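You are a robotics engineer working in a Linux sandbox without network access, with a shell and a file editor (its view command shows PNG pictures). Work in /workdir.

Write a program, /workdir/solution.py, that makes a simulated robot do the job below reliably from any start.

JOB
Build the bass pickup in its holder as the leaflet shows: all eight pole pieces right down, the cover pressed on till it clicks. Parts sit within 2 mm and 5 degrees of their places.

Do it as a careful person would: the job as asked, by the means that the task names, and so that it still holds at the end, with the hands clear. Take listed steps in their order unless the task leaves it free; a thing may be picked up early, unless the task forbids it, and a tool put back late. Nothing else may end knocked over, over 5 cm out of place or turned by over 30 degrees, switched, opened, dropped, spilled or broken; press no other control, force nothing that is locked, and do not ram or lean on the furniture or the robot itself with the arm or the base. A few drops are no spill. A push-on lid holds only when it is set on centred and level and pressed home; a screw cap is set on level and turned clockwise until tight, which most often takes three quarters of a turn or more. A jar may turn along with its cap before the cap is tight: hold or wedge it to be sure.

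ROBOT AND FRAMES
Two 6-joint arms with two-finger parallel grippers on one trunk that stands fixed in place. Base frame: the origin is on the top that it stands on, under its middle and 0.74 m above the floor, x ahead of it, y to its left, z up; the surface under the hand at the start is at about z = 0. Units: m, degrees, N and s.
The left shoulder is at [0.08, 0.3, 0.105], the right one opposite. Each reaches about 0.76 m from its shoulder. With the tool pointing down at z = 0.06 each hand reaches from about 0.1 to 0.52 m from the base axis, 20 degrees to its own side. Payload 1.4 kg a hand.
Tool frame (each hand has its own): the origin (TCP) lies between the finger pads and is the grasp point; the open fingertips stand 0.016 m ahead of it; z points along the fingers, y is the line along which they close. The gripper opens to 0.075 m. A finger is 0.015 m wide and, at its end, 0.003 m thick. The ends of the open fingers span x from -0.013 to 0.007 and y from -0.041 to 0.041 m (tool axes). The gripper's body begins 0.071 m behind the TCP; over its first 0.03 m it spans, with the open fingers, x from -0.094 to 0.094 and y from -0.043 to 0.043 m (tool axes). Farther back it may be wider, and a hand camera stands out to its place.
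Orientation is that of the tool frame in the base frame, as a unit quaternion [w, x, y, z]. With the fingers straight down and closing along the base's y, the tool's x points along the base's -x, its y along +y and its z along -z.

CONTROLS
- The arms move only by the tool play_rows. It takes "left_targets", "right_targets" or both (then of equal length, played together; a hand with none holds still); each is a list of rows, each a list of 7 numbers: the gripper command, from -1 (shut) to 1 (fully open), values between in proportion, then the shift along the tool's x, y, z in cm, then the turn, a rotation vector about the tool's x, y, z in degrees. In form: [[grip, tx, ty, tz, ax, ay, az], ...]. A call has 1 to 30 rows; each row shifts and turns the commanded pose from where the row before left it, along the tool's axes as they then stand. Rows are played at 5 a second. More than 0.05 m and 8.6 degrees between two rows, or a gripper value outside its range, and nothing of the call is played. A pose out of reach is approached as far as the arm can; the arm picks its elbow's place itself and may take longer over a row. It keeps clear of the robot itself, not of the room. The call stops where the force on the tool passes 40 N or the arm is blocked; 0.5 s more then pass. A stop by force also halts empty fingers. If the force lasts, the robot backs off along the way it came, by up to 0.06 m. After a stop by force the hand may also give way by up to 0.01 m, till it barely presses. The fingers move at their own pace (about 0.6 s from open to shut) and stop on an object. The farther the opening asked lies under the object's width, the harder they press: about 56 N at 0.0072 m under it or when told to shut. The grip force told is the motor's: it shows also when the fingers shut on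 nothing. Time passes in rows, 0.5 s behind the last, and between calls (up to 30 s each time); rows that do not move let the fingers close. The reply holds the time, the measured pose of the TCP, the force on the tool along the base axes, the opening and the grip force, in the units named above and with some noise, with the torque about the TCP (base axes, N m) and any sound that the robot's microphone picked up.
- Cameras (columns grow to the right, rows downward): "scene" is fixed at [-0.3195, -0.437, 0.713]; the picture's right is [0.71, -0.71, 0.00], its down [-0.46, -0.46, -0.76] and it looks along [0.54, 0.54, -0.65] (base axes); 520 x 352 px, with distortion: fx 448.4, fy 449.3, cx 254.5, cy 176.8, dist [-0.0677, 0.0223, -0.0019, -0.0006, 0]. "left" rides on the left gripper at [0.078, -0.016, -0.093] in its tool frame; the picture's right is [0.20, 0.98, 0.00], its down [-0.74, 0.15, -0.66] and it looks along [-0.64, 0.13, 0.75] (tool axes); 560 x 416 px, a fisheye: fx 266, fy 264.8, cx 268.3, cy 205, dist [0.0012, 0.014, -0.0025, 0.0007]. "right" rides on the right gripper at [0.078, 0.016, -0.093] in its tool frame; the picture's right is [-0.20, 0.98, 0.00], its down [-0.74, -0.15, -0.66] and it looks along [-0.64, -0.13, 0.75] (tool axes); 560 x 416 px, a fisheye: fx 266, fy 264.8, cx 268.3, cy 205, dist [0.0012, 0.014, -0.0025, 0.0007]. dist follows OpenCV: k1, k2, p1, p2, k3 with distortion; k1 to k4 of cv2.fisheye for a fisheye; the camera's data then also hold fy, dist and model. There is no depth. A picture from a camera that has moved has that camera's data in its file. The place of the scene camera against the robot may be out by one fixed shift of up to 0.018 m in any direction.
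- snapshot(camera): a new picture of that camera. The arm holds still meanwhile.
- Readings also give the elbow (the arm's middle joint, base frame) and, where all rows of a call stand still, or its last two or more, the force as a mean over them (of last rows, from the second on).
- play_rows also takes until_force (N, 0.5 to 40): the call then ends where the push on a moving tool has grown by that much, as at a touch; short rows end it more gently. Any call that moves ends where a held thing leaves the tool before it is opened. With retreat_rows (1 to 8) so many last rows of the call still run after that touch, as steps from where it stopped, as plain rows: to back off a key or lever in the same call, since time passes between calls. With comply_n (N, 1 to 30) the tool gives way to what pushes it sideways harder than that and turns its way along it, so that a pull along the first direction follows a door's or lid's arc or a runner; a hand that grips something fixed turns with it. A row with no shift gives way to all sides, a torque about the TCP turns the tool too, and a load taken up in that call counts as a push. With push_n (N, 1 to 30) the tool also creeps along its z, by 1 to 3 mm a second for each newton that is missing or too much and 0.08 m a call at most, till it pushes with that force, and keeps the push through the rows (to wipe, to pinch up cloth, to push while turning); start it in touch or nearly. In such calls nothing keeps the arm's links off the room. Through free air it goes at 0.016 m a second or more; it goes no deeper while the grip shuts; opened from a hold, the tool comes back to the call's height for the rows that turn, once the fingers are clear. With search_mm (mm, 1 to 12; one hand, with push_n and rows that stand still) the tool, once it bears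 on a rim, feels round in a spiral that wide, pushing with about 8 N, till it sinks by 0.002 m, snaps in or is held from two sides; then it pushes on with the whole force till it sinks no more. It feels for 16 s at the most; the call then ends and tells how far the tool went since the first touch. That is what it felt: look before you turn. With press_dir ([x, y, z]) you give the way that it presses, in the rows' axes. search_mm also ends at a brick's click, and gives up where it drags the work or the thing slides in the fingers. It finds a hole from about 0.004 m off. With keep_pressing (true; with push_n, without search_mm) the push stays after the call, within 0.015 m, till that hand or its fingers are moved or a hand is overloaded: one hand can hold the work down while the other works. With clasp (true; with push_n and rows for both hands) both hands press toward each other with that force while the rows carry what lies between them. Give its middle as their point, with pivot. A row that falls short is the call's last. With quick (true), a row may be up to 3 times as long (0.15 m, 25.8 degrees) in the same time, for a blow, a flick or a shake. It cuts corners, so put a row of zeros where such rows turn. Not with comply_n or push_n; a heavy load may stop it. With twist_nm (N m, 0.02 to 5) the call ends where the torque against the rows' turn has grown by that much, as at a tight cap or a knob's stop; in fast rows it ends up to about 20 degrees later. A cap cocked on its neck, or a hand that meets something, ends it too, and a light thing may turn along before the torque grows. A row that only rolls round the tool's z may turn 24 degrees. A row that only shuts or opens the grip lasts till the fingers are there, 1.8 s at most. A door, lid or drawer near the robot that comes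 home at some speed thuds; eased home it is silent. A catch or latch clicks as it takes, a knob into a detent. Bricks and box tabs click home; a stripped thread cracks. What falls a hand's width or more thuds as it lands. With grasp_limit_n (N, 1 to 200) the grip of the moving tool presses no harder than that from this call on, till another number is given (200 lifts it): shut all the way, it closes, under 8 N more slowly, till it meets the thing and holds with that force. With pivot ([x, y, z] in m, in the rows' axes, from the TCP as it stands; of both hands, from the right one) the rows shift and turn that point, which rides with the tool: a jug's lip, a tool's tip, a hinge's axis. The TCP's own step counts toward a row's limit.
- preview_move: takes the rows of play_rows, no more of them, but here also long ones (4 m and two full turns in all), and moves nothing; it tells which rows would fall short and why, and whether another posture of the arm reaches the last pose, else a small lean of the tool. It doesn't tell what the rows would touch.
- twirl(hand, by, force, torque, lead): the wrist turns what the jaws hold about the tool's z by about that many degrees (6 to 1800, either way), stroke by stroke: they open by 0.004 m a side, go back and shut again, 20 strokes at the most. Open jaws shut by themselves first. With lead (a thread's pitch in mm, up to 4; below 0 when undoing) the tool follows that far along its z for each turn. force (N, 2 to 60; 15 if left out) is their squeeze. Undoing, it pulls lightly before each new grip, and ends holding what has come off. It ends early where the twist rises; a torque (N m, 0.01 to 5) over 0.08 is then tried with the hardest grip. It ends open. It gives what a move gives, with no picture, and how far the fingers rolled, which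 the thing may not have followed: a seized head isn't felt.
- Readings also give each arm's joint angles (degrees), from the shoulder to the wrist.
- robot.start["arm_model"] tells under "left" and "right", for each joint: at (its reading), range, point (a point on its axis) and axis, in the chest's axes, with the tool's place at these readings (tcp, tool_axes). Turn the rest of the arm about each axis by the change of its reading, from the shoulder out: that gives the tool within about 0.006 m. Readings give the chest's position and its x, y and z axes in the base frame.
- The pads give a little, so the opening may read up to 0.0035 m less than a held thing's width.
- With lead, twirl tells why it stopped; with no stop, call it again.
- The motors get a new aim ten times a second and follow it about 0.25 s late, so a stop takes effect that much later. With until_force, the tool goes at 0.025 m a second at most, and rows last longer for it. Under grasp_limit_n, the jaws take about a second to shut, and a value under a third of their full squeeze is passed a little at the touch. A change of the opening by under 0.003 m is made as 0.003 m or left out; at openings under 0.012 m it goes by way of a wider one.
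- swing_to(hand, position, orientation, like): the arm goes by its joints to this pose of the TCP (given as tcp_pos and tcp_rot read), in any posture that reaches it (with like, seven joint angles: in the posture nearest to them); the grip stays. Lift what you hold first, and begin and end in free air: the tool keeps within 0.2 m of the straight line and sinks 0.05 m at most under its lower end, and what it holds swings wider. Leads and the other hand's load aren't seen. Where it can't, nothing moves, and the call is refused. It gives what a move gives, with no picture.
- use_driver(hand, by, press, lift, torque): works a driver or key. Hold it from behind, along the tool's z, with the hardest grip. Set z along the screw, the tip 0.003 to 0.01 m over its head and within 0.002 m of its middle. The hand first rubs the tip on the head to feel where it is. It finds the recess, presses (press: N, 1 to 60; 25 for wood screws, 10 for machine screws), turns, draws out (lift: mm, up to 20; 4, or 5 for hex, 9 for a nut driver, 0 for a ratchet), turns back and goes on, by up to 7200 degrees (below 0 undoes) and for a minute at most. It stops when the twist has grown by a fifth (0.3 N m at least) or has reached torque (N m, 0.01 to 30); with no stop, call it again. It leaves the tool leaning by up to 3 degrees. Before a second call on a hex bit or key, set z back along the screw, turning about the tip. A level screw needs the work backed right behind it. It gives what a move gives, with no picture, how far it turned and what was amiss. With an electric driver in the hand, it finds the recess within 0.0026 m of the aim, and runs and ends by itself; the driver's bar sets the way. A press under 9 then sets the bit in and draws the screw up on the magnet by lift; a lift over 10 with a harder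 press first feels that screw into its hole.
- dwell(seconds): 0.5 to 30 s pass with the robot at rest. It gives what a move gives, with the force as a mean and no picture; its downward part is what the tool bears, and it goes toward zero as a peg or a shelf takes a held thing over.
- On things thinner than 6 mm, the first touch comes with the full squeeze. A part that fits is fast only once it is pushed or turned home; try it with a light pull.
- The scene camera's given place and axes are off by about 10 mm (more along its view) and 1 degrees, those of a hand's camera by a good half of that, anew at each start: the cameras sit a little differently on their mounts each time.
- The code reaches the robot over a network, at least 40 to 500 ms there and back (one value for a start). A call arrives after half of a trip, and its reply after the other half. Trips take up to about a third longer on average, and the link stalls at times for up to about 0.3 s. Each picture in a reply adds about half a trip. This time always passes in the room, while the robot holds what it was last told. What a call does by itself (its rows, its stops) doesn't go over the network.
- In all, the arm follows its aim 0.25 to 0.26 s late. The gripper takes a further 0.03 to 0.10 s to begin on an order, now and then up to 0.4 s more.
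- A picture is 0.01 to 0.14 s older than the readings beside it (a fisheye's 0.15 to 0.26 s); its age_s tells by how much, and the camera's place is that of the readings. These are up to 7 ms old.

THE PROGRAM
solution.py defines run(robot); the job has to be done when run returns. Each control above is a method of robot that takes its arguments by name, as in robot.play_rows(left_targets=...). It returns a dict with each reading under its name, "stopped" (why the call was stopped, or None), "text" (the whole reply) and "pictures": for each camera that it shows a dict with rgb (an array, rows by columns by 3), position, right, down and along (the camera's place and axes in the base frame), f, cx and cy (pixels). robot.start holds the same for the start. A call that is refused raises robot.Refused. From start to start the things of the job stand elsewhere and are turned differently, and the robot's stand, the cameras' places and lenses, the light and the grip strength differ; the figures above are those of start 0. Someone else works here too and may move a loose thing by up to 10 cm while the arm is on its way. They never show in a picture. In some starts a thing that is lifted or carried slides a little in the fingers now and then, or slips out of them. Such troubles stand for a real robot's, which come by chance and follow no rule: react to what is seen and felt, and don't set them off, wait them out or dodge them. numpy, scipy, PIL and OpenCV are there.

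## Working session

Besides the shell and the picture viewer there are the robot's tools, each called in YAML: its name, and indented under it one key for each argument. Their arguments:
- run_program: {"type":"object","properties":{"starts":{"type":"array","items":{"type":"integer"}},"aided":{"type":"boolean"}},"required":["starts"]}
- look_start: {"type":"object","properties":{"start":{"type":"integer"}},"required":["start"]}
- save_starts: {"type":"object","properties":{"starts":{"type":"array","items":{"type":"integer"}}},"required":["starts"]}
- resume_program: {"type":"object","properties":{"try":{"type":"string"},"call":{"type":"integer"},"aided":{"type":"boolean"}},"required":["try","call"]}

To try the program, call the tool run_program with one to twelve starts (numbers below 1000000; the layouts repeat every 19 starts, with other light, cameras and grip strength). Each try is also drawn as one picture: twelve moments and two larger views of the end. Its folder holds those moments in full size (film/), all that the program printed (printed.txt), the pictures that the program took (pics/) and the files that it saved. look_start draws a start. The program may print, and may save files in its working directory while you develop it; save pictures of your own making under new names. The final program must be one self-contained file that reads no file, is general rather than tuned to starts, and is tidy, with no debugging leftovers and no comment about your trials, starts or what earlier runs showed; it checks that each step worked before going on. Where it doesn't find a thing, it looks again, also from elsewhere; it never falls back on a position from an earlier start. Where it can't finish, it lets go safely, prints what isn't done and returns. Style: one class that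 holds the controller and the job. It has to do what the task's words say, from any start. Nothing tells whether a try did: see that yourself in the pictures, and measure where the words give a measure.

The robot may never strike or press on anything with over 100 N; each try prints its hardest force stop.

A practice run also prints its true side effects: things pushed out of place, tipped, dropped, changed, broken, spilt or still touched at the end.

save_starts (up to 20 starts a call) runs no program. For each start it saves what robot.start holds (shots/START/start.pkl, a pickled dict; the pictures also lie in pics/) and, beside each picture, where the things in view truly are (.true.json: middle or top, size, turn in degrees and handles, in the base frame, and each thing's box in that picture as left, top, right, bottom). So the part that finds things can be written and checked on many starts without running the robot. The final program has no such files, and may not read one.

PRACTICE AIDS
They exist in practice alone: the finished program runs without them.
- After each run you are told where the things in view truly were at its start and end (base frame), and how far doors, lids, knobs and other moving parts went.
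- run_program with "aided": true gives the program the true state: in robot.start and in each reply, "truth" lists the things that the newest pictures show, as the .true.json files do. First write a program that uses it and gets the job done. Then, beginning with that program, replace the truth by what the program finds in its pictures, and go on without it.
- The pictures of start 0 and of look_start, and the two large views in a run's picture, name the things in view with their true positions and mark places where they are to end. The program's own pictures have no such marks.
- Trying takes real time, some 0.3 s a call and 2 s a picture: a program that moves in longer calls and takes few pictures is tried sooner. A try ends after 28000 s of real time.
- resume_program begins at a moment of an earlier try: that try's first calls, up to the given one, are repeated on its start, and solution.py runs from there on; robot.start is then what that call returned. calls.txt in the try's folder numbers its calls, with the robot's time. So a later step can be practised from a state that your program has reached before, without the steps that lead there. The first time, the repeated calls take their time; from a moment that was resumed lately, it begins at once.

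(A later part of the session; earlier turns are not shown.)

```bash
cd /workdir; cat src/a_head.py
```

```text
"""Builds the bass pickup in its holder: baseplate, two coils, eight pole pieces, cover.

The arms are soft and their readings are off, so everything is steered by the hand cameras.
One Kalman filter holds the arms' errors, the cameras' mounts and the pose of every thing; it
is fed by fitting each thing's edges to the pictures.  Lengths are in metres and angles in
radians unless they are written with MM or DEG.  A thing's frame lies in the middle of its
foot, with x along its long side.
"""
from itertools import chain, combinations, islice, product
from types import SimpleNamespace as Record

import cv2
import numpy as np
from scipy.ndimage import gaussian_filter1d
from scipy.spatial.distance import cdist
from scipy.spatial.transform import Rotation

MM, DEG = 0.001, np.pi / 180
QUADRANTS = np.array([(1, 1), (-1, 1), (1, -1), (-1, -1)])


# ---------------------------------------------------------------- rigid motions

def turn(axis, angle):
    """Rotation matrix about the x (0), y (1) or z (2) axis."""
    i, j = (axis + 1) % 3, (axis + 2) % 3
    matrix = np.eye(3)
    matrix[i, i] = matrix[j, j] = np.cos(angle)
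    matrix[j, i] = np.sin(angle)
    matrix[i, j] = -matrix[j, i]
    return matrix


def frame(position=(0, 0, 0), axes=np.eye(3)):
    pose = np.eye(4)
    pose[:3, :3], pose[:3, 3] = axes, position
    return pose


def level(x, y, z, yaw):
    return frame((x, y, z), turn(2, yaw))


def inverse(pose):
    return frame(-pose[:3, :3].T @ pose[:3, 3], pose[:3, :3].T)


def moved(pose, points):
    return points @ pose[:3, :3].T + pose[:3, 3]


def from_twist(twist):
    return frame(twist[:3], cv2.Rodrigues(np.array(twist[3:], float))[0])


def to_twist(pose):
    return np.r_[pose[:3, 3], Rotation.from_matrix(pose[:3, :3]).as_rotvec()]


def yaw_of(pose):
    return np.arctan2(pose[1, 0], pose[0, 0])


def raised(pose, height):
    return frame((0, 0, height)) @ pose


def spread(shift, angle):
    """Standard deviations of a twist, given in millimetres and degrees."""
    return np.r_[np.ones(3) * shift * MM, np.ones(3) * angle * DEG]


# ---------------------------------------------------------------- the arms

DOWN = np.diag([-1.0, 1.0, -1.0])
UPPER_ARM, FOREARM, WRIST = 0.264, np.array([0.245, 0, 0.06]), 0.074
HAND = np.array([0.044, 0, 0.1663])
JOINT_LOW = np.array([-148, -88, -88, -178, -88, -118]) * DEG
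JOINT_HIGH = np.array([148, 118, 85, -2, 88, 118]) * DEG
FRICTION = np.array([[0.5, 1.12, 0.95, 1.25, 0.9, 0.78],        # how far a joint trails its command, forward
                     [0.5, 1.55, 1.2, 1.25, 0.9, 0.78]]) * DEG   # and backward
HOLD = np.array([0.3, 0.2, 0.2, 0.4, 0.4, 0.4]) * DEG            # a lead that takes up the play and moves nothing
SCATTER = np.array([0.09, 0.15, 0.2, 0.12, 0.1, 0.1]) * DEG      # how finely a joint can be set
BACKLASH = np.array([0.21, 0.05, 0.03, 0.15, 0.11, 0.11]) * DEG
STIFFNESS = np.array([80.0, 80.0, 80.0, 10.0, 10.0, 10.0])       # N m per radian
SHOULDER = np.eye(6)[1]
RUN_UP, SHOULDER_STEP = 0.65 * DEG, 1.3 * DEG      # a shorter step may not break a joint loose
SHOULDER_SWEEP = 5 * DEG                           # the longest way down that is left to the shoulder alone
ROW_UNITS = spread(10, 1)
FULL_OPENING, TRAVEL_HEIGHT, HOVER = 0.075, 0.095, 0.0055

# An arm's part of the filter's state: errors of its joints, of its stand, its hand and its camera.
OFFSET, PLAY, SAG, DRIFT, FOOT, PALM, MOUNT = (np.arange(6) + 6 * k for k in range(7))
DRIFT_SIZE = np.array([0.05, 0.05, 0.05, 0.07, 0.07, 0.06]) * DEG
ARM_MEAN = np.r_[np.zeros(6), BACKLASH, np.array([0, -0.1, -0.42, -0.3, -0.3, 0]) * DEG, np.zeros(6),
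                 spread(0, (0, -1, 0)), spread((-1.6, 0, -1), 0), np.zeros(6)]
ARM_SPREAD = np.r_[np.array([0.4, 0.3, 0.3, 2.2, 1.5, 2.2]) * DEG, np.full(6, 0.05 * DEG),
                   np.array([0, 0.04, 0.1, 0.3, 0.5, 0]) * DEG, DRIFT_SIZE,
                   spread(40, (0.2, 0.25, 0.1)), spread((0.6, 0.6, 1.0), 0.2), spread((5, 4, 6), 0.5)]


def forward(base, joints):
    axes = turn(2, joints[0])
    position = base + axes[:, 0] * 0.02
    for angle, link in zip(joints[1:4], ((0, 0, UPPER_ARM), FOREARM, (0, 0, -WRIST))):
        axes = axes @ turn(1, angle)
        position = position + axes @ link
    axes = axes @ turn(0, joints[4]) @ turn(2, joints[5]) @ DOWN
    return frame(position + axes @ HAND, axes)


def backward(base, pose):
    """Joint angles for a tool pose; None if it is out of reach."""
    wrist = pose[:3, 3] - pose[:3, :3] @ HAND - base
    swing = np.arctan2(wrist[1], wrist[0])
    axes = turn(2, -swing) @ pose[:3, :3] @ DOWN
    pitch = np.arctan2(axes[0, 2], axes[2, 2])
    out = np.hypot(wrist[0], wrist[1]) - 0.02 + WRIST * np.sin(pitch)
    up = wrist[2] + WRIST * np.cos(pitch)
    fore = np.linalg.norm(FOREARM)
    cosine = (out ** 2 + up ** 2 - UPPER_ARM ** 2 - fore ** 2) / (2 * UPPER_ARM * fore)
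    if abs(cosine) > 1:
        return None
    bend = np.arccos(cosine)
    shoulder = np.arctan2(out, up) - np.arctan2(fore * np.sin(bend), UPPER_ARM + fore * cosine)
    elbow = bend - np.arctan2(FOREARM[0], FOREARM[2])
    return np.array([swing, shoulder, elbow, pitch - shoulder - elbow,
                     -np.arcsin(axes[1, 2]), np.arctan2(axes[1, 0], axes[1, 1])])


def pose_to_ask(base, joints):
    """The robot stops short of stretching its elbow; asking for this pose makes up for that."""
    bend = joints[2] + np.arctan2(FOREARM[0], FOREARM[2])
    shortfall = min(0.085 / np.sin(bend / 2) ** 2, 1.8) - 0.15
    return forward(base, joints - shortfall * DEG * np.array([0, -0.5, 1, -0.5, 0, 0]))


def jacobian(base, joints):
    """Shift and turn of the tool, in base axes, per radian of each joint."""
    pose = forward(base, joints)
    columns = []
    for step in np.eye(6) * 1e-6:
        other = forward(base, joints + step)
        spin = other[:3, :3] @ pose[:3, :3].T
        columns.append(np.r_[other[:3, 3] - pose[:3, 3], spin[2, 1], spin[0, 2], spin[1, 0]])
    return np.array(columns).T * 1e6


def gravity_load(base, joints):
    """Rough measure of the weight that each joint bears."""
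    motion = jacobian(base, joints)
    hand = forward(base, joints)[:3, :3] @ (-0.044, 0, -0.13)
    load = motion[2] + np.cross(hand, (0, 0, 1)) @ motion[3:]
    load[1] -= 0.2 * np.sin(joints[1])
    return 10 * load


def joint_margin(joints):
    return -np.pi if joints is None else min((joints - JOINT_LOW).min(), (JOINT_HIGH - joints).min())


def hand_pose(position, yaw=0.0, lean=0.0):
    """Tool pointing down, facing along yaw, its fingers leaning forward by lean."""
    return frame(position, turn(2, yaw) @ turn(1, -lean) @ DOWN)


# ---------------------------------------------------------------- edge models
# A model is a table of edge samples.  Each has a point, a tangent, an outward direction, the
# side from which it is seen (1 from outside, -1 from inside, 0 always) and colour weights
# under which the inside is the brighter (all zero: any change of colour will do), and a weight.

POINT, TANGENT, OUTWARD, SIDE, COLOUR, WEIGHT = slice(0, 3), slice(3, 6), slice(6, 9), 9, slice(10, 13), 13
WARM, BRIGHT, ANY = np.array([1.0, 0, -1.0]), np.array([0.4, 0.45, 0.15]), np.zeros(3)
YELLOW, CREAM = np.array([0.5, 0.5, -1.0]), np.array([0.55, 0.45, 0])
DARK, BROWN, LIT = np.array([-0.1, -0.3, -0.6]), np.array([0.3, 0, -1.0]), np.array([0.2, 0.2, 0.8])


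def samples(points, tangents, outward, side, colour):
    table = np.ones((len(points), 14))
    table[:, POINT], table[:, TANGENT], table[:, OUTWARD] = np.array(points) * MM, tangents, outward
    table[:, SIDE], table[:, COLOUR] = side, colour
    return table


def flat_edges(points, outward, z, side, colour):
    """Level edges, given for one quadrant and mirrored into all four."""
    points = (QUADRANTS[:, None] * points).reshape(-1, 2)
    outward = (QUADRANTS[:, None] * outward).reshape(-1, 2)
    outward = np.c_[outward, np.zeros(len(points))]
    return samples(np.c_[points, np.full(len(points), z)], np.cross((0, 0, 1), outward), outward, side, colour)


def straight(start, end, z, count, side, colour):
    along = np.subtract(end, start) / np.linalg.norm(np.subtract(end, start))
    points = np.linspace(start + 1.2 * along, end - 1.2 * along, count)
    return flat_edges(points, np.tile((along[1], -along[0]), (count, 1)), z, side, colour)


def arc(centre, radius, z, count, side, colour, sweep=360):
    angles = (np.arange(count) + 0.5) * sweep * DEG / count
    outward = np.c_[np.cos(angles), np.sin(angles)]
    return flat_edges(centre + radius * outward, outward, z, side, colour)


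def outline(a, b, radius, z, side, colour):
    """A rounded rectangle of half sizes a and b."""
    parts = [straight((a - radius, b), (0, b), z, round((a - radius) / 3.5), side, colour)]
    if b - radius > 4:
        parts.append(straight((a, 0), (a, b - radius), z, round((b - radius) / 3), side, colour))
    if radius:
        parts.append(arc((a - radius, b - radius), radius, z, round(radius / 1.7), side, colour, 90))
    return np.vstack(parts)


def doubtful(edges):
    edges[:, WEIGHT] = 0.05
    return edges


def board_edges(a, b, height):
    return np.vstack([outline(a, b, 0, height, -1, WARM), outline(a, b, 0, height, 1, LIT), outline(a, b, 0, 0, 1, BROWN)])


def nest_edges(z_notch, z_rim, side):
    return np.vstack([straight((27.9, 21), (0, 21), z_notch, 8, side, -WARM),
                      straight((27.9, 27.9), (27.9, 21), z_notch, 3, side, -WARM),
                      straight((53.55, 30.9), (27.9, 30.9), z_rim, 8, side, -WARM),
                      straight((53.55, 0), (53.55, 30.9), z_rim, 10, side, -WARM)])


def post_edges(eye, x, y, radius, heights, colour):
    """The two flanks of an upright round post, as they are seen from eye."""
    flank = np.cross((0, 0, 1), eye / MM - (x, y, 0))
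    flank /= np.linalg.norm(flank) + 1e-12
    return np.vstack([samples([(x, y, z) + radius * outward for z in heights], (0, 0, 1), outward, 0, colour)
                      for outward in (flank, -flank)])


FINGER_OUTER = np.array([(7, 2.95, 16), (7.2, 7.7, -11.5), (7.4, 22.8, -48)])
FINGER_INNER = np.array([(7, 0, 16), (-4.5, 0, 16), (-20.4, 0.13, -2.4), (-40.3, 1.7, -23.7), (-56.6, 2.75, -41.8)])


def finger_edges(opening):
    """Outline of both fingers in the tool frame; the inner edges show only when they are wide apart."""
    runs = [(*FINGER_OUTER[:2], 8, (0, 1, 0)), (*FINGER_OUTER[1:], 12, (0, 1, 0)),
            (FINGER_INNER[0], FINGER_OUTER[0], 1, (0, 0, 1))]
    if opening > 0.045:
        runs += [(*FINGER_INNER[k:k + 2], count, (0, -1, 0)) for k, count in enumerate((2, 6, 6, 5))]
    table = []
    for start, end, count, outward in runs:
        share = (np.arange(count) + 1) / (count + 1)
        points = start + np.outer(share, end - start) + (0, opening / 2 / MM, 0)
        for mirror in np.array([(1, 1, 1), (1, -1, 1)]):
            table.append(samples(points * mirror, (end - start) * mirror / np.linalg.norm(end - start),
                                 outward * mirror, 0, DARK))
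    return np.vstack(table)


def box(a, b, z0, z1, x0=None):
    return np.array([(-a if x0 is None else x0, -b, z0), (a, b, z1)]) * MM


def kind(count, size, rests, edges, colour, boxes=(), posts=()):
    """count: how many there are; size: half length, half width, height; rests: heights it is found at."""
    return Record(count=count, size=np.array(size) * MM, rests=np.array(rests) * MM, colour=colour,
                  edges=np.vstack(edges), boxes=list(boxes), posts=posts)


KINDS = {
    "holder": kind(1, (84.3, 49.5, 12), [0], [
        board_edges(84.3, 49.5, 12),
        nest_edges(12, 12, 1), nest_edges(21.9, 25.35, -1), arc((72.7, 37.9), 4.15, 12.3, 10, 0, -WARM)], "wood",
        [box(53.55, 21, 12, 21.9), box(53.55, 30.9, 12, 24.4, 27.9), box(-27.9, 30.9, 12, 24.4, -53.55)]),
    "block": kind(1, (72.5, 39.8, 11), [0], [
        board_edges(72.5, 39.8, 11),
        *[arc((x, 22), 5.4, 11, 8, 0, (-1, 0, 0.5)) for x in (18, 54)]], "wood"),
    "coil": kind(2, (44.85, 11.05, 14), [0], [
        outline(44.85, 11.05, 9.15, 14, -1, CREAM), outline(44.85, 11.05, 9.15, 13.5, 1, CREAM),
        *[arc((x, 0), 4.92, 14, 8, 0, -BRIGHT, 180) for x in (9.5, 28.5)],
        arc((40.45, 0), 1.7, 14, 3, 0, -BRIGHT, 180)], "cream"),
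    "cover": kind(1, (48.6, 26.65, 18), [0], [
        outline(48.2, 26.25, 4.9, 18, -1, DARK), outline(48.6, 26.65, 5.3, 0, 1, DARK),
        *[arc((x, 12), 5.37, 18.1, 10, 0, ANY) for x in (9.5, 28.5)]], "black"),
    "plate": kind(1, (48.85, 26.55, 2.6), [18, 0], [
        outline(48.85, 26.55, 4.9, 2.6, -1, YELLOW), *[doubtful(outline(48.85, 26.55, 4.9, z, 1, YELLOW)) for z in (0, 2.6)]], "brass",
        posts=[(x, y, 1.3, (3.5, 5, 6.5, 8), -BRIGHT) for x, y in QUADRANTS * (40.45, 12)]),
    "pole": kind(8, (4.75, 4.75, 21), [0], [arc((0, 0), 4.7, 20.4, 4, 0, ANY, 90), arc((0, 0), 4.7, 0.9, 3, 1, ANY, 90)], "steel",
                 posts=[(0, 0, 4.75, np.linspace(1.5, 19.5, 9), ANY)]),
}
BLOCK_HOLES = np.array([(x, y, 4) for x in (-54, -18, 18, 54) for y in (-22, 22)]) * MM
POLE_RANGE = 0.3      # beyond this a pole is too small to be told
MIDDLE = np.dstack([*np.mgrid[0.08:0.48:0.005, -0.4:0.4:0.005], np.zeros((80, 160))])      # where a part may be set down
LEAFLET_LENGTH, LEAFLET_HEIGHT, LEAFLET_LEAN = 0.42, 0.27, 20 * DEG
GROUND = np.dstack([*np.mgrid[0.3:0.72:0.004, -0.56:0.56:0.004], np.zeros((105, 280))])      # where the leaflet may stand


# ---------------------------------------------------------------- gripping and keeping clear

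def handling(grip_line, entry, caught, depth, turns, miss, tilt, yaw):
    """grip_line: height of the fingertips over the part's foot; entry: height over its seat at which it first
    touches; caught: how far it is in, from there, when it cannot miss any more; depth: how far the hand leads it
    in; turns: in how many ways it fits; then the misses that will do."""
    return Record(grip_line=grip_line * MM, entry=entry * MM, caught=caught * MM, depth=depth * MM,
                  turns=np.arange(turns) * 2 * np.pi / turns, tolerance=spread(miss, (tilt, tilt, yaw)))


HANDLING = {"plate": handling(-7, 3.5, 2.3, 3.5, 2, 0.6, 1.2, 0.7), "coil": handling(2, 7.4, 1.8, 3, 2, 0.45, 1.2, 0.55),
            "pole": handling(9.5, 14, 3, 8, 24, 0.5, 1.5, 25), "cover": handling(4.5, 14.1, 5, 11, 2, 0.6, 1.2, 0.7)}
HALF_TURNS, ANY_TURN = HANDLING["plate"].turns, HANDLING["pole"].turns
AIM_OFFSETS = 2.2 * np.array([(0, 0, 0), (0, 0, 0), (1, 0, 0), (-1, 0, 0), (0, 1, 0), (0, -1, 0)])      # in misses that will do
COIL_ROLL, COIL_LINE = 12 * DEG, 7.5 * MM      # no finger fits between the coils: the second is held high and leans away
SEATING_PUSH, CLICK_PUSHES = 8, (13, 17, 21, 25, 29, 32)
TIP_GIVE = 0.001      # how far the fingertips yield under the seating push
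LEANS = np.array([5, 10, 0, 15, -5, 20, -10, 25, -16, 30, -22, 35, -28, -34]) * DEG
RESCUE_LEANS = np.array([0, 10, -10, 20, -20, 30, -30, 38, -38]) * DEG
< truncated lines 316-370 >
... = from_twist(np.r_[0, 0, 0, overlean(grip) * axis / (np.linalg.norm(axis) + 1e-9)])
    return raised(pose, -min(moved(pose, body_points(name))[:, 2].min(), moved(pose @ grip, hand)[:, 2].min() - 0.0002))


def hand_points(side, opening):
    """Points on the fingers, the gripper's body, its camera and the wrist, in the tool frame."""
    points = [(x, y, z) for x in np.linspace(-94, 20, 6) for y in (-44, -20, 0, 20, 44) for z in (-69, -105)]
    points += [(x, y - 16 * side, z) for x in (45, 70, 94) for y in (-16, 0, 16) for z in (-76, -115)]
    points += [(108, -16 * side, -98)]
    points += [(45 * np.cos(a) - 44, 45 * np.sin(a), z) for a in np.arange(8) * 45 * DEG for z in (-150, -200, -250)]
    for z in (16, 12, 8, 3, -3, -10, -18, -28, -40, -55):
        far = np.interp(-z, -FINGER_INNER[1:, 2], FINGER_INNER[1:, 0])
        thick = np.interp(-z, -FINGER_OUTER[:, 2], FINGER_OUTER[:, 1])
        points += [(x, mirror * (opening / 2 / MM + y), z) for x in np.linspace(far, 7, 3 + round(-far / 7))
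                   for y in (0, thick) for mirror in (1, -1)]
    return np.array(points) * MM


def body_points(name):
    a, b, height = KINDS[name].size
    return np.array([(x, y, z) for x in np.linspace(-a, a, 2 + round(a / 0.006))
                     for y in np.linspace(-b, b, 2 + round(b / 0.006)) for z in (0, height)])


def robot_distance(points):
    return np.min([np.linalg.norm(points[:, :2] - place, axis=1) - np.interp(points[:, 2], heights, radii)
                   for place, heights, radii in COLUMNS], axis=0)


def box_distance(points, bounds):
    beyond = np.maximum(bounds[0] - points, points - bounds[1])
    return np.linalg.norm(beyond.clip(0), axis=1) + beyond.max(1).clip(None, 0)


# ---------------------------------------------------------------- pictures

def project(lens, points):
    """Pixels of points given in a fisheye camera's frame."""
    off_axis = np.hypot(points[..., 0], points[..., 1]) + 1e-12
    angle = np.arctan2(off_axis, points[..., 2])
    scale = angle * np.polyval([*lens["dist"][::-1], 1], angle * angle) / off_axis
    return np.stack([lens["f"] * scale * points[..., 0] + lens["cx"],
                     lens["fy"] * scale * points[..., 1] + lens["cy"]], -1)


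def camera_pose(picture):
    left, _, right = np.linalg.svd(np.array([picture["right"], picture["down"], picture["along"]]).T)
    return frame(picture["position"], left @ right)


def pick_pixels(image, pixels, mode=cv2.INTER_LINEAR):
    pixels = pixels.astype(np.float32)
    return cv2.remap(image, pixels[..., 0], pixels[..., 1], mode)


def hidden(points, eye, bounds, slack=0.0004):
    """Which points a box hides from the eye."""
    rays = eye - points + 1e-12
    near, far = (bounds[0] + slack - points) / rays, (bounds[1] - slack - points) / rays
    return np.maximum(np.minimum(near, far).max(1), 0) < np.minimum(np.maximum(near, far).min(1), 1)


def edge_pixels(lens, pose, edges):
    """Pixel, tangent and outward normal of each edge sample."""
    points = edges[:, POINT]
    pixels = project(lens, moved(pose, points))
    along = project(lens, moved(pose, points + 1e-4 * edges[:, TANGENT])) - pixels
    outward = project(lens, moved(pose, points + 1e-4 * edges[:, OUTWARD])) - pixels
    along /= np.linalg.norm(along, axis=1, keepdims=True) + 1e-12
    normals = along[:, ::-1] * (1, -1)
    return pixels, along, normals * np.where((normals * outward).sum(1) < 0, -1, 1)[:, None]


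def edge_motion(lens, pose, points, normals):
    """Pixels that each sample moves along its normal per unit of a twist of its thing."""
    pixels = project(lens, moved(pose, points))
    shift = np.stack([((project(lens, moved(pose, points + step)) - pixels) * normals).sum(1)
                      for step in np.eye(3) * 1e-6], 1) * 1e6
    return np.c_[shift, np.cross(points, shift)]


def find_edges(shot, pose, edges, reach):
    """The likeliest edge within reach pixels of each sample: its pixel, normal and strength."""
    pixels, along, normals = edge_pixels(shot.lens, pose, edges)
    steps = np.arange(-reach - 3, reach + 3.01, 0.5)
    scan = pixels[:, None] + steps[:, None] * normals[:, None]
    profile = sum(pick_pixels(shot.light, scan + k * along[:, None], cv2.INTER_CUBIC) for k in (-0.8, 0, 0.8)) / 3
    change = -2 * gaussian_filter1d(profile, 1.6, axis=1, order=1)
    weights = edges[:, None, COLOUR]
    slope = np.where(weights.any(2), (change * weights).sum(2), np.linalg.norm(change, axis=2) / np.sqrt(3))
    peaks = np.zeros(slope.shape, bool)
    peaks[:, 6:-6] = (slope[:, 6:-6] >= slope[:, 5:-7]) & (slope[:, 6:-6] > slope[:, 7:-5])
    merit = np.where(peaks, slope * np.exp(-0.5 * (steps / (1.1 * reach)) ** 2), 0)
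    rows, best = np.arange(len(edges)), merit.argmax(1).clip(1)
    before, top, after = (slope[rows, best + k] for k in (-1, 0, 1))
    offset = steps[best] + (0.25 * (before - after) / np.minimum(before - 2 * top + after, -1e-9)).clip(-0.5, 0.5)
    brightness = profile[rows, best].mean(1) + 1
    strength = np.where(merit[rows, best] > 0, top / (np.minimum(0.7, 0.17 * np.sqrt(brightness.clip(1))) + 0.02 * brightness), 0)
    return pixels + offset[:, None] * normals, normals, strength, np.tanh(4 * change[rows, best].mean(1) / brightness)


def fit_edges(shot, pose, edges, prior):
    """Fits a model to a picture, starting from pose with the covariance prior.

    A seventh unknown lets the bright side of all edges swell.  Gives the pose in the camera's
    frame, the edges' information matrix and remaining pull there, and the share of the samples
    that found their edge."""
    points, weights = edges[:, POINT], edges[:, WEIGHT]
    motion = edge_motion(shot.lens, pose, points, edge_pixels(shot.lens, pose, edges)[2])
    doubt = np.sqrt(np.percentile(((motion @ prior) * motion).sum(1), 80))
    stiffness, guess = np.diag([0.0] * 6 + [0.25 ** -2]), np.zeros(7)
    stiffness[:6, :6] = np.linalg.inv(prior)
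    for reach in [r for r in (12, 8, 5) if r < 4 * doubt] + [3, 2, 1.5]:
        current = pose @ from_twist(guess[:6])
        found, normals, strength, swell = find_edges(shot, current, edges, reach)
        trust = ramp(strength, 0.75, 2.25)
        motion = np.c_[edge_motion(shot.lens, current, points, normals), swell]
        for scale in max(reach / 4, 0.4) * np.array([2.5, 1.5, 1, 1, 1]):
            pixels = project(shot.lens, moved(pose @ from_twist(guess[:6]), points))
            miss = ((found - pixels) * normals).sum(1) - swell * guess[6]
            weighted = motion.T * weights * trust / (scale ** 2 + miss ** 2) * min(1, 60 / weights.sum())
            information, pull = weighted @ motion, weighted @ miss
            step = np.linalg.solve(information + stiffness, pull - stiffness @ guess)
            guess = guess + step
    pull = pull - information @ step
    coupling = information[:6, 6] / (information[6, 6] + stiffness[6, 6])
    return Record(pose=pose @ from_twist(guess[:6]), information=information[:6, :6] - np.outer(coupling, information[6, :6]),
                  pull=pull[:6], found=(abs(miss) < 0.7) * trust, match=np.average((abs(miss) < 0.7) * trust, weights=weights), edges=edges,
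                  swell=guess[6])


def surprise(pose, covariance, fit):
    """Squared distance of a fit from the expected pose, in standard deviations."""
    miss = to_twist(inverse(pose) @ fit.pose)
    return miss @ np.linalg.solve(covariance, miss)


def ends_found(fit, length):
    """For each end of a long thing: 1 if its edge was found, -1 if it was not, 0 if it is out of view."""
    ends = [fit.found[sign * fit.edges[:, 0] > length - 0.003] for sign in (1, -1)]
    return np.array([0 if len(end) < 4 else 1 if end.mean() > 0.3 else -1 for end in ends])


def ramp(values, start, end):
    return np.clip((values - start) / (end - start), 0, 1)


def colour_map(tint, colour):
    """How much each pixel looks like a material; tint is the log colour against the table's."""
    warmth, lightness = tint[..., 0] - tint[..., 2], tint.mean(-1)
    wood = ramp(warmth, 0.6, 0.95)
    cream = ramp(tint[..., 0], 0.25, 0.5) * ramp(warmth, 0.15, 0.35) * ramp(lightness, -0.05, 0.15)
    steel = ramp(warmth, 0.08, 0.2) * ramp(warmth, 0.75, 0.55) * ramp(lightness, -0.7, -0.45) * (1 - cream)
    return {"wood": wood, "cream": cream, "brass": np.maximum(wood, cream), "steel": steel,
            "black": ramp(lightness, -0.35, -0.7)}[colour]


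def footprint_kernel(name, yaw, cell):
    """Template that answers to a thing's top in a map of its colour."""
    a, b, _ = KINDS[name].size
    grid = np.arange(-round((np.hypot(a, b) + 0.014) / cell), round((np.hypot(a, b) + 0.014) / cell) + 1) * cell
    along = abs(grid[:, None] * np.cos(yaw) + grid * np.sin(yaw))
    across = abs(grid * np.cos(yaw) - grid[:, None] * np.sin(yaw))
    outside = np.maximum(along - a, across - b)
    inside, around = outside < 0, (outside > 0.002) & (outside < 0.013)
    if name == "holder":
        nest = (along < 0.05) & (across < 0.022)
        inside &= (along > 0.056) | (across > 0.033)
        return (inside / inside.sum() - 0.5 * around / around.sum() - 0.5 * nest / nest.sum()).astype(np.float32)
    return (inside / inside.sum() - around / around.sum()).astype(np.float32)


def disc_contrast(image, cell):
    """How far a pole's top stands out from nearly all that lies around it."""
    smooth = cv2.GaussianBlur(image, (0, 0), 0.0014 / cell)
    around = [np.roll(smooth, np.round(0.008 / cell * np.array([np.cos(a), np.sin(a)])).astype(int), (0, 1))
              for a in np.arange(12) * 30 * DEG]
    return smooth - np.sort(around, axis=0)[-3], np.median(around, axis=0)


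# ---------------------------------------------------------------- fallen parts
# A part that has fallen may lie anyhow, so many guessed poses of its middle are rated by how
# near its edges would come to edges in several pictures, and the best guesses are bred on.

def tumbled_edges(name):
    """Samples about a part's middle: point, tangent, the two faces that meet there, and whether they meet in a crease."""
    a, b, height = KINDS[name].size / MM
    up, table = np.array([0, 0, 1.0]), []
    rim = arc((0, 0), a, 0, 3, 0, ANY, 90) if name == "pole" else outline(a, b, 9.15 if name == "coil" else 5, 0, 0, ANY)[::2]
    holes = [edge for x in (9.5, 28.5) * (name == "coil") for edge in arc((x, 0), 4.92, 0, 2, 0, ANY, 180)]
    for face in (up, -up):
        table += [(*edge[POINT] + face * height * MM / 2, *edge[TANGENT], *edge[OUTWARD], *face, 1) for edge in rim]
        table += [(*edge[POINT] + face * height * MM / 2, *edge[TANGENT], *face, *face, 1) for edge in holes]
    if name == "pole":
        table += [(*edge[POINT] + up * z * MM, *up, *turn(2, 15 * DEG) @ edge[OUTWARD], *turn(2, -15 * DEG) @ edge[OUTWARD], 0)
                  for edge in rim for z in np.linspace(-8.5, 8.5, 6)]
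    return np.array(table, np.float32)


def edge_distances(rgb, explained):
    """For eight directions, how far each pixel is from an unexplained edge that runs that way."""
    image = cv2.GaussianBlur(np.log(rgb + 20), (0, 0), 1.0)
    dx, dy = (cv2.Sobel(image, -1, *order) for order in ((1, 0), (0, 1)))
    edges = cv2.Canny((400 * dx).astype(np.int16), (400 * dy).astype(np.int16), 40, 80, L2gradient=True) > explained
    direction = np.angle(-((dx + 1j * dy) ** 2).sum(2))
    return np.array([cv2.distanceTransform(np.uint8(~(edges & (np.cos(direction - k * np.pi / 4) > 0.75))), cv2.DIST_L2, 3)
                     for k in range(8)])


def tally_guesses(shot, edges, inside, middles, axes, blur):
    """For each guess: edge samples within about blur pixels of an edge, of so many in view; likewise inner points of its colour."""
    def places(points):
        pixels = project(shot.lens, points)
        return pixels, *pixels.round().astype(int).clip(0, np.array(shot.clear.shape[::-1]) - 1).T
    to_camera = inverse(shot.camera)
    middles, axes = moved(to_camera, middles), to_camera[:3, :3] @ axes
    eye = -np.einsum("nji,nj->ni", axes, middles / np.linalg.norm(middles, axis=1, keepdims=True))
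    first, second = (eye @ edges[:, k:k + 3].T > 0.1 * edges[:, 12] for k in (6, 9))
    guess, edge = np.nonzero(np.where(edges[:, 12] > 0, first | second, first ^ second))
    points = middles[guess] + np.einsum("nij,nj->ni", axes[guess], edges[edge, POINT])
    pixels, x, y = places(points)
    along = project(shot.lens, points + MM * np.einsum("nij,nj->ni", axes[guess], edges[edge, TANGENT])) - pixels
    direction = np.round(np.arctan2(along[:, 1], along[:, 0]) * 8 / np.pi).astype(int) % 8
    met = np.exp(-0.5 * (shot.distances[direction, y, x] / blur) ** 2)
    tally = [np.bincount(guess, shot.clear[y, x] * weights, len(middles)) for weights in (met, 1)]
    _, x, y = places(middles[:, None] + inside @ axes.transpose(0, 2, 1))
    return np.array(tally + [(shot.clear[y, x] * weights).sum(0) for weights in (shot.likeness[y, x], 1)])


def first_guesses(random, name, places, likeness, count=100000):
    """Middles where the colour suits a part, and attitudes in which it may have come to rest."""
    middles = places[random.choice(len(places), count, p=likeness / likeness.sum())] + random.normal(0, 0.002, (count, 3))
    angles = random.normal(0, (0.35, 0.2, 10), (count, 3)) * (random.random((count, 3)) < (0.4, 0.4, 1))
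    angles[:, 0] += np.pi / 2 * (random.random(count) < {"pole": 0.8, "coil": 0.3}.get(name, 0))
    return middles, Rotation.from_euler("xyz", angles).as_matrix()


def fittest(middles, ratings, count):
    """The best guesses, but not too many from one place."""
    order = np.argsort(-ratings)[:3 * count]
    rivals = np.tril(cdist(middles[order], middles[order]) < 0.012).sum(1)
    return order[np.argsort(rivals > count / 8, kind="stable")[:count]]


def breed(random, name, rate, middles, axes):
    """The best pose that comes of some guesses, and its rating."""
    size = KINDS[name].size
    levers = np.r_[1, 1, 1, np.hypot(size[[1, 0, 0]], size[[2, 2, 1]] * (0.5, 0.5, 1)).clip(0.012)]
    ratings = np.concatenate([rate(middles[k:k + 5000], axes[k:k + 5000], 4) for k in range(0, len(middles), 5000)])
    for count, blur, step in ((1000, 4, 2), (600, 3, 2), (400, 3, 1.5), (250, 2.5, 1.5), (150, 2.5, 1),
                              (100, 2, 1), (60, 2, 0.7), (40, 1.5, 0.5), (20, 1.5, 0.3)):
        brood = max(8, 5000 // count)
        parents = fittest(middles, ratings, count).repeat(brood)
        twists = random.normal(0, step * MM / levers, (len(parents), 6)) * (random.random((len(parents), 6)) < 0.6)
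        twists[::brood] = 0
        middles, axes = middles[parents] + twists[:, :3], axes[parents] @ Rotation.from_rotvec(twists[:, 3:]).as_matrix()
        ratings = rate(middles, axes, blur)
        best = ratings.reshape(count, brood).argmax(1) + np.arange(count) * brood
        middles, axes, ratings = middles[best], axes[best], ratings[best]
    return frame(middles[ratings.argmax()], axes[ratings.argmax()]), ratings.max()
```

```bash
cd /workdir; sed -n 1,300p src/b_see.py
```

```text
class PickupBuilder:
    """The controller and the job."""

    def __init__(self, robot):
        self.robot = robot
        self.state, self.cov = np.zeros(0), np.zeros((0, 0))
        self.things, self.leaflet, self.heard = [], None, ""
        self.bare_table, self.paper_border = np.zeros((2, *GROUND.shape[:2]), bool)
        self.searched = np.zeros(MIDDLE.shape[:2], bool)
        self.last_place, self.rest, self.failed_grips = np.array([0.3, 0, 0]), None, []
        self.losses, self.recoveries = {name: [] for name in KINDS}, 0
        self.arms = [self.new_arm("left", 1), self.new_arm("right", -1)]
        self.read(robot.start)
        for arm in self.arms:
            as_read = forward(arm.base, arm.joints)
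            arm.mount = inverse(as_read) @ camera_pose(robot.start["pictures"][arm.name])
            # In its starting posture a hand's place is read about right, though its turn is not.
            self.state[arm.slots] = ARM_MEAN
            self.fuse(lambda state: self.tool(arm, state), arm.slots,
                      Record(pose=as_read, information=np.diag(spread(1.5, 1e3) ** -2), pull=np.zeros(6)))

    def new_arm(self, name, side):
        return Record(name=name, side=side, base=np.array([0.06, 0.3 * side, 0.105]), slots=self.new_slots(ARM_SPREAD),
                      joints=None, command=None, aim=None, flank=np.zeros(6), friction=FRICTION.copy(), grip=1.0,
                      held=None, width=0.0, mount_known=False, parked=True)

    # ------------------------------------------------------------ the filter

    def new_slots(self, deviations):
        old = len(self.state)
        self.state = np.r_[self.state, np.zeros(len(deviations))]
        self.cov = np.pad(self.cov, (0, len(deviations)))
        self.cov[old:, old:] = np.diag(deviations ** 2)
        return np.arange(old, len(self.state))

    def set_pose(self, thing, pose, deviations, arm=None):
        """Starts a thing's estimate afresh, in the table's frame or in an arm's tool frame."""
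        thing.origin, thing.arm = pose, arm
        self.state[thing.slots] = self.cov[thing.slots, :] = self.cov[:, thing.slots] = 0
        self.cov[thing.slots, thing.slots] = deviations ** 2

    def add_thing(self, name, pose):
        thing = Record(name=name, kind=KINDS[name], slots=self.new_slots(np.zeros(6)), seat=None, fallen=False)
        self.set_pose(thing, pose, spread((40, 40, 0.15), (0.15, 0.15, 0.01 if name == "pole" else 20)))
        self.things.append(thing)
        return thing

    def rebase(self, thing, arm, spin=0.0):
        """Carries a thing's estimate over into an arm's tool frame or (None) back into the table's."""
        def model(state):
            pose = self.own_pose(thing, state) @ level(0, 0, 0, spin)
            return inverse(self.tool(arm, state)) @ pose if arm else self.tool(thing.arm, state) @ pose
        slots = np.r_[(arm or thing.arm).slots, thing.slots]
        pose, slope = self.linearise(model, slots, self.state)
        self.cov[thing.slots, :] = slope @ self.cov[slots, :]
        self.cov[:, thing.slots] = self.cov[:, slots] @ slope.T
        self.state[thing.slots] = 0
        (arm or thing.arm).held = thing if arm else None
        thing.origin, thing.arm = pose, arm

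    def pin(self, thing, pose, deviations, parent=None):
        """Tells the filter that a thing has this pose in its frame, or on a parent thing."""
        def model(state):
            return (inverse(self.own_pose(parent, state)) if parent else np.eye(4)) @ self.own_pose(thing, state)
        self.fuse(model, np.r_[parent.slots, thing.slots] if parent else thing.slots,
                  Record(pose=pose, information=np.diag(deviations ** -2), pull=np.zeros(6)))

    def loosen(self, thing, deviations):
        """Allows for a thing having shifted."""
        self.cov[thing.slots, thing.slots] += deviations ** 2

    def named(self, name):
        return [thing for thing in self.things if thing.name == name]

    def note_joints(self, arm, joints):
        """Takes over new joint readings; an error learnt at one place fades as the joint moves on."""
        flank = arm.flank if arm.command is None else np.tanh((arm.command - joints) / (0.25 * DEG))
        if arm.joints is not None:
            keep = np.exp(-abs(joints - arm.joints) / (12 * DEG) - 0.1 * abs(flank - arm.flank) - 0.005)
            slots = arm.slots[DRIFT]
            self.state[slots] *= keep
            self.cov[slots, :] *= keep[:, None]
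            self.cov[:, slots] *= keep
            self.cov[slots, slots] += (1 - keep ** 2) * DRIFT_SIZE ** 2
        arm.joints, arm.flank, arm.load = joints, flank, gravity_load(arm.base, joints)

    def read(self, reply):
        for arm in self.arms:
            a = np.array(reply[arm.name + "_joint angles"])
            joints = np.array([-arm.side * a[0], a[1], a[3] - 90, a[4] - 90, arm.side * (a[5] - 90), arm.side * a[6]]) * DEG
            # The tool's place is told more finely than the angles are.
            motion = jacobian(arm.base, joints)[:3]
            miss = reply[arm.name + "_tcp_pos"] - forward(arm.base, joints)[:3, 3]
            self.note_joints(arm, joints + motion.T @ np.linalg.solve(motion @ motion.T + 0.027 * np.eye(3), miss))
            arm.opening = reply[arm.name + "_gripper_width"]
            arm.force = np.array(reply[arm.name + "_contact_force"])

    def joint_error(self, arm, state, flank, load):
        """True joint angles less their readings."""
        own = state[arm.slots]
        return own[OFFSET] + own[DRIFT] - own[PLAY] * flank + own[SAG] * load

    def foot(self, arm, state):
        """How the whole arm stands against the table."""
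        return frame(arm.base) @ from_twist(state[arm.slots[FOOT]]) @ frame(-arm.base)

    def tool(self, arm, state=None):
        """Where the tool truly is."""
        state = self.state if state is None else state
        joints = arm.joints + self.joint_error(arm, state, arm.flank, arm.load)
        return self.foot(arm, state) @ forward(arm.base, joints) @ from_twist(state[arm.slots[PALM]])

    def mount(self, arm, state=None):
        return arm.mount @ from_twist((self.state if state is None else state)[arm.slots[MOUNT]])

    def camera(self, arm):
        return self.tool(arm) @ self.mount(arm)

    def own_pose(self, thing, state=None):
        """A thing's pose on the table or, if it is held, in the tool frame."""
        return thing.origin @ from_twist((self.state if state is None else state)[thing.slots])

    def pose(self, thing):
        return self.tool(thing.arm) @ self.own_pose(thing) if thing.arm else self.own_pose(thing)

    def view_model(self, arm, thing):
        """The pose of a thing (None: of the tool) in an arm's camera as a function of the state."""
        def model(state):
            pose = inverse(self.mount(arm, state))
            if thing and not thing.arm:
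                pose = pose @ inverse(self.tool(arm, state))
            return pose @ self.own_pose(thing, state) if thing else pose
        slots = arm.slots if thing and not thing.arm else arm.slots[MOUNT]
        return model, np.r_[slots, thing.slots] if thing else slots

    @staticmethod
    def linearise(model, slots, state):
        pose = model(state)
        back, columns = inverse(pose), []
        for slot in slots:
            nudged = state.copy()
            nudged[slot] += 1e-6
            change = back @ model(nudged)
            columns.append((*change[:3, 3], change[2, 1], change[0, 2], change[1, 0]))
        return pose, np.array(columns).T * 1e6

    def expect(self, arm, thing):
        """Expected pose in the camera, and its covariance."""
        model, slots = self.view_model(arm, thing)
        pose, slope = self.linearise(model, slots, self.state)
        return pose, slope @ self.cov[np.ix_(slots, slots)] @ slope.T + np.diag(spread(0.15, 0.15) ** 2)

    def fuse(self, model, slots, fit):
        """Iterated Kalman update with a fitted pose."""
        soften = np.linalg.inv(np.eye(6) + fit.information * spread(0.1, 0.12) ** 2)
        information, start = soften @ fit.information, self.state
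        for _ in range(3):
            pose, slope = self.linearise(model, slots, self.state)
            miss = to_twist(inverse(pose) @ fit.pose)
            cross = self.cov[:, slots] @ slope.T
            gain = cross @ np.linalg.inv(np.eye(6) + information @ slope @ cross[slots])
            self.state = start + gain @ (information @ (miss + slope @ (self.state - start)[slots]) + soften @ fit.pull)
            if np.linalg.norm(miss[:3]) < 3 * MM and np.linalg.norm(miss[3:]) < 1.5 * DEG:
                break
        self.cov -= gain @ information @ cross.T
        self.cov = (self.cov + self.cov.T) / 2

    # ------------------------------------------------------------ seeing

    def look(self, arm):
        """Takes a picture and brings all estimates up to date; returns the things seen."""
        return self.study(arm, self.robot.snapshot(camera=arm.name)["pictures"][arm.name])

    def study(self, arm, picture):
        # The camera's place is told less truly than the tool's; it only shows whether the arm has crept on.
        joints = backward(arm.base, camera_pose(picture) @ inverse(arm.mount))
        if joints is not None and abs(joints - arm.joints).max() > 0.55 * DEG:
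            self.note_joints(arm, joints)
        rgb = np.asarray(picture["rgb"], np.float32)
        shot = Record(arm=arm, lens=picture, rgb=rgb, light=136 * (rgb / 200) ** 2.2, fits={}, absent=set())
        if arm.opening > 0.018 and not arm.held:
            self.see_fingers(shot)
        shot.camera, shot.clear = self.camera(arm), self.clear_pixels(shot)
        shot.tint = self.tint(shot)
        self.track_all(shot)
        for name, sort in KINDS.items():
            known = self.named(name)
            if len(known) < sort.count or name == "pole" or any(self.is_overdue(shot, thing) for thing in known):
                for fit in self.detect(shot, name):
                    self.take_in(shot, name, fit)
        self.note_leaflet(shot)
        if not arm.held:
            self.note_searched(shot)
        lost = [thing for thing in self.things if id(thing) in shot.absent and self.is_overdue(shot, thing)]
        dbg('study', self, shot, lost)
        for thing in lost:
            self.lose(thing)
        return shot

    def see_fingers(self, shot):
        """The fingers' outline tells where the camera sits on the hand."""
        arm, edges = shot.arm, finger_edges(shot.arm.opening)
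        pose, prior = self.expect(arm, None)
        if not arm.mount_known:
            image = cv2.GaussianBlur(np.log(shot.light @ -DARK.astype(np.float32) + 3), (0, 0), 2.5)
            slopes = np.dstack([cv2.Sobel(image, -1, 1, 0), cv2.Sobel(image, -1, 0, 1)])
            shifts = np.mgrid[-10:11, -8:9, -10:11].reshape(3, -1).T * 1.5 * MM
            pixels = project(shot.lens, moved(pose, edges[:, POINT] + shifts[:, None]))
            merit = (pick_pixels(slopes, pixels) * edge_pixels(shot.lens, pose, edges)[2]).sum(2).clip(-1, 1).sum(1)
            pose, prior = pose @ frame(shifts[merit.argmax()]), np.diag(spread(2, 0.6) ** 2)
        fit = fit_edges(shot, pose, edges, prior)
        dbg('fingers', self, shot, fit)
        if fit.match > 0.6:
            self.fuse(*self.view_model(arm, None), fit)
            arm.mount_known = True

    def clear_pixels(self, shot):
        """Pixels that neither the lens's rim nor the hand covers."""
        lens, arm = shot.lens, shot.arm
        clear = np.zeros(shot.rgb.shape[:2], np.uint8)
        cv2.circle(clear, (round(lens["cx"]), round(lens["cy"])), round(1.08 * lens["f"]), 1, -1)
        hulls = [np.array([(x, y, z) for x in (-94, 12) for y in (-50, 50) for z in (-59, -100)])]
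        gap = arm.width / 2 + 0.0005 if arm.held else arm.opening / 2
        for mirror in (1, -1):
            for part in ([*FINGER_OUTER[:2], *FINGER_INNER[:3], (7.2, 0, -11.5)],
                         [*FINGER_OUTER[1:], *FINGER_INNER[2:], (7.2, 0, -11.5), (8, 28, -60), (8, 0, -60), (-75, 3, -60)]):
                hulls.append((np.array(part) + (0, gap / MM, 0)) * (1, mirror, 1))
        for hull in hulls:
            points = np.linspace(hull[:, None], hull[None], 6).reshape(-1, 3) * MM
            pixels = project(lens, moved(inverse(self.mount(arm)), points))
            cv2.fillConvexPoly(clear, cv2.convexHull(pixels.round().astype(np.int32)), 0)
        return cv2.erode(clear, np.ones((5, 5), np.uint8), borderValue=0)

    def top_view(self, shot, image, z, cell, half):
        """An image as seen from above on the plane at height z: grid points, values, and which are in view."""
        camera = self.camera(shot.arm)
        middle = camera[:2, 3] + camera[:2, 2] * 0.5 * half
        steps = np.arange(-half, half, cell)
        points = np.dstack([*np.meshgrid(middle[0] + steps, middle[1] + steps, indexing="ij"), np.full((len(steps),) * 2, z)])
        return points, *self.sample(shot, image, points)

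    def sample(self, shot, image, points):
        pixels = project(shot.lens, moved(inverse(shot.camera), points))
        return pick_pixels(image, pixels), pick_pixels(shot.clear, pixels, cv2.INTER_NEAREST) > 0

    def tint(self, shot):
        """Log colours against the table's, which is the common cool colour below the hand."""
        logs = np.log(cv2.GaussianBlur(shot.rgb, (0, 0), 0.7) + 8)
        _, values, seen = self.top_view(shot, logs, 0, 0.004, 0.25)
        values = values[seen]
        warmth = values[:, 0] - values[:, 2]
        return logs - np.median(values[warmth < np.percentile(warmth, 5) + 0.15], axis=0)

    def visible_edges(self, shot, name, pose, thing=None):
        """The samples of a model that the camera can see, and their share of all that face it."""
        eye, sort = inverse(pose)[:3, 3], KINDS[name]
        edges = np.vstack([sort.edges, *[post_edges(eye, *post) for post in sort.posts]])
        if eye[2] < sort.size[2] / 2:      # a fallen part is seen from its foot
            edges[:, 2] = sort.size[2] - edges[:, 2]
        facing = np.sign(((eye - edges[:, POINT]) * edges[:, OUTWARD]).sum(1))
        keep = (edges[:, SIDE] == 0) | (edges[:, SIDE] == facing)
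        for bounds in sort.boxes:
            keep &= ~hidden(edges[:, POINT], eye, bounds)
        edges = edges[keep]
        points = moved(pose, edges[:, POINT])
        keep = pick_pixels(shot.clear, project(shot.lens, points)[None], cv2.INTER_NEAREST)[0] > 0
        if keep.any():
            for other in self.things:
                if other is not thing and (thing or other.name != name):
                    to_other = inverse(self.pose(other)) @ shot.camera
                    a, b, height = other.kind.size
                    for bounds in [np.array([(-a, -b, 0), (a, b, height)]), *other.kind.boxes]:
                        keep &= ~hidden(moved(to_other, points), to_other[:3, 3], bounds)
        return edges[keep], keep.mean()

    def in_view(self, shot, thing):
        """Share of a thing's edges that the picture should show."""
        if thing.arm not in (None, shot.arm):
            return 0
        pose = inverse(self.camera(shot.arm)) @ self.pose(thing)
        if np.linalg.norm(pose[:3, 3]) > (POLE_RANGE if thing.name == "pole" else 0.38):
            return 0
        return self.visible_edges(shot, thing.name, pose, thing)[1]

    def is_overdue(self, shot, thing):
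        """A loose thing that should show plainly, but was not seen."""
        return (id(thing) not in shot.fits and not thing.arm and thing.seat is None and not thing.fallen
                and self.in_view(shot, thing) > 0.75)

    def track_all(self, shot):
        for thing in sorted(self.things, key=lambda thing: -thing.kind.size[0]):
            if id(thing) not in shot.fits and self.in_view(shot, thing) > (0.1 if thing.arm else 0.2):
                pose, prior = self.expect(shot.arm, thing)
                if thing.arm:
                    self.track_held(shot, thing, pose, prior)
                elif thing.fallen:
                    self.track_fallen(shot, thing, pose, prior)
                elif np.trace(prior[:3, :3]) < ((3 if thing.name == "pole" else 8) * MM) ** 2:
```

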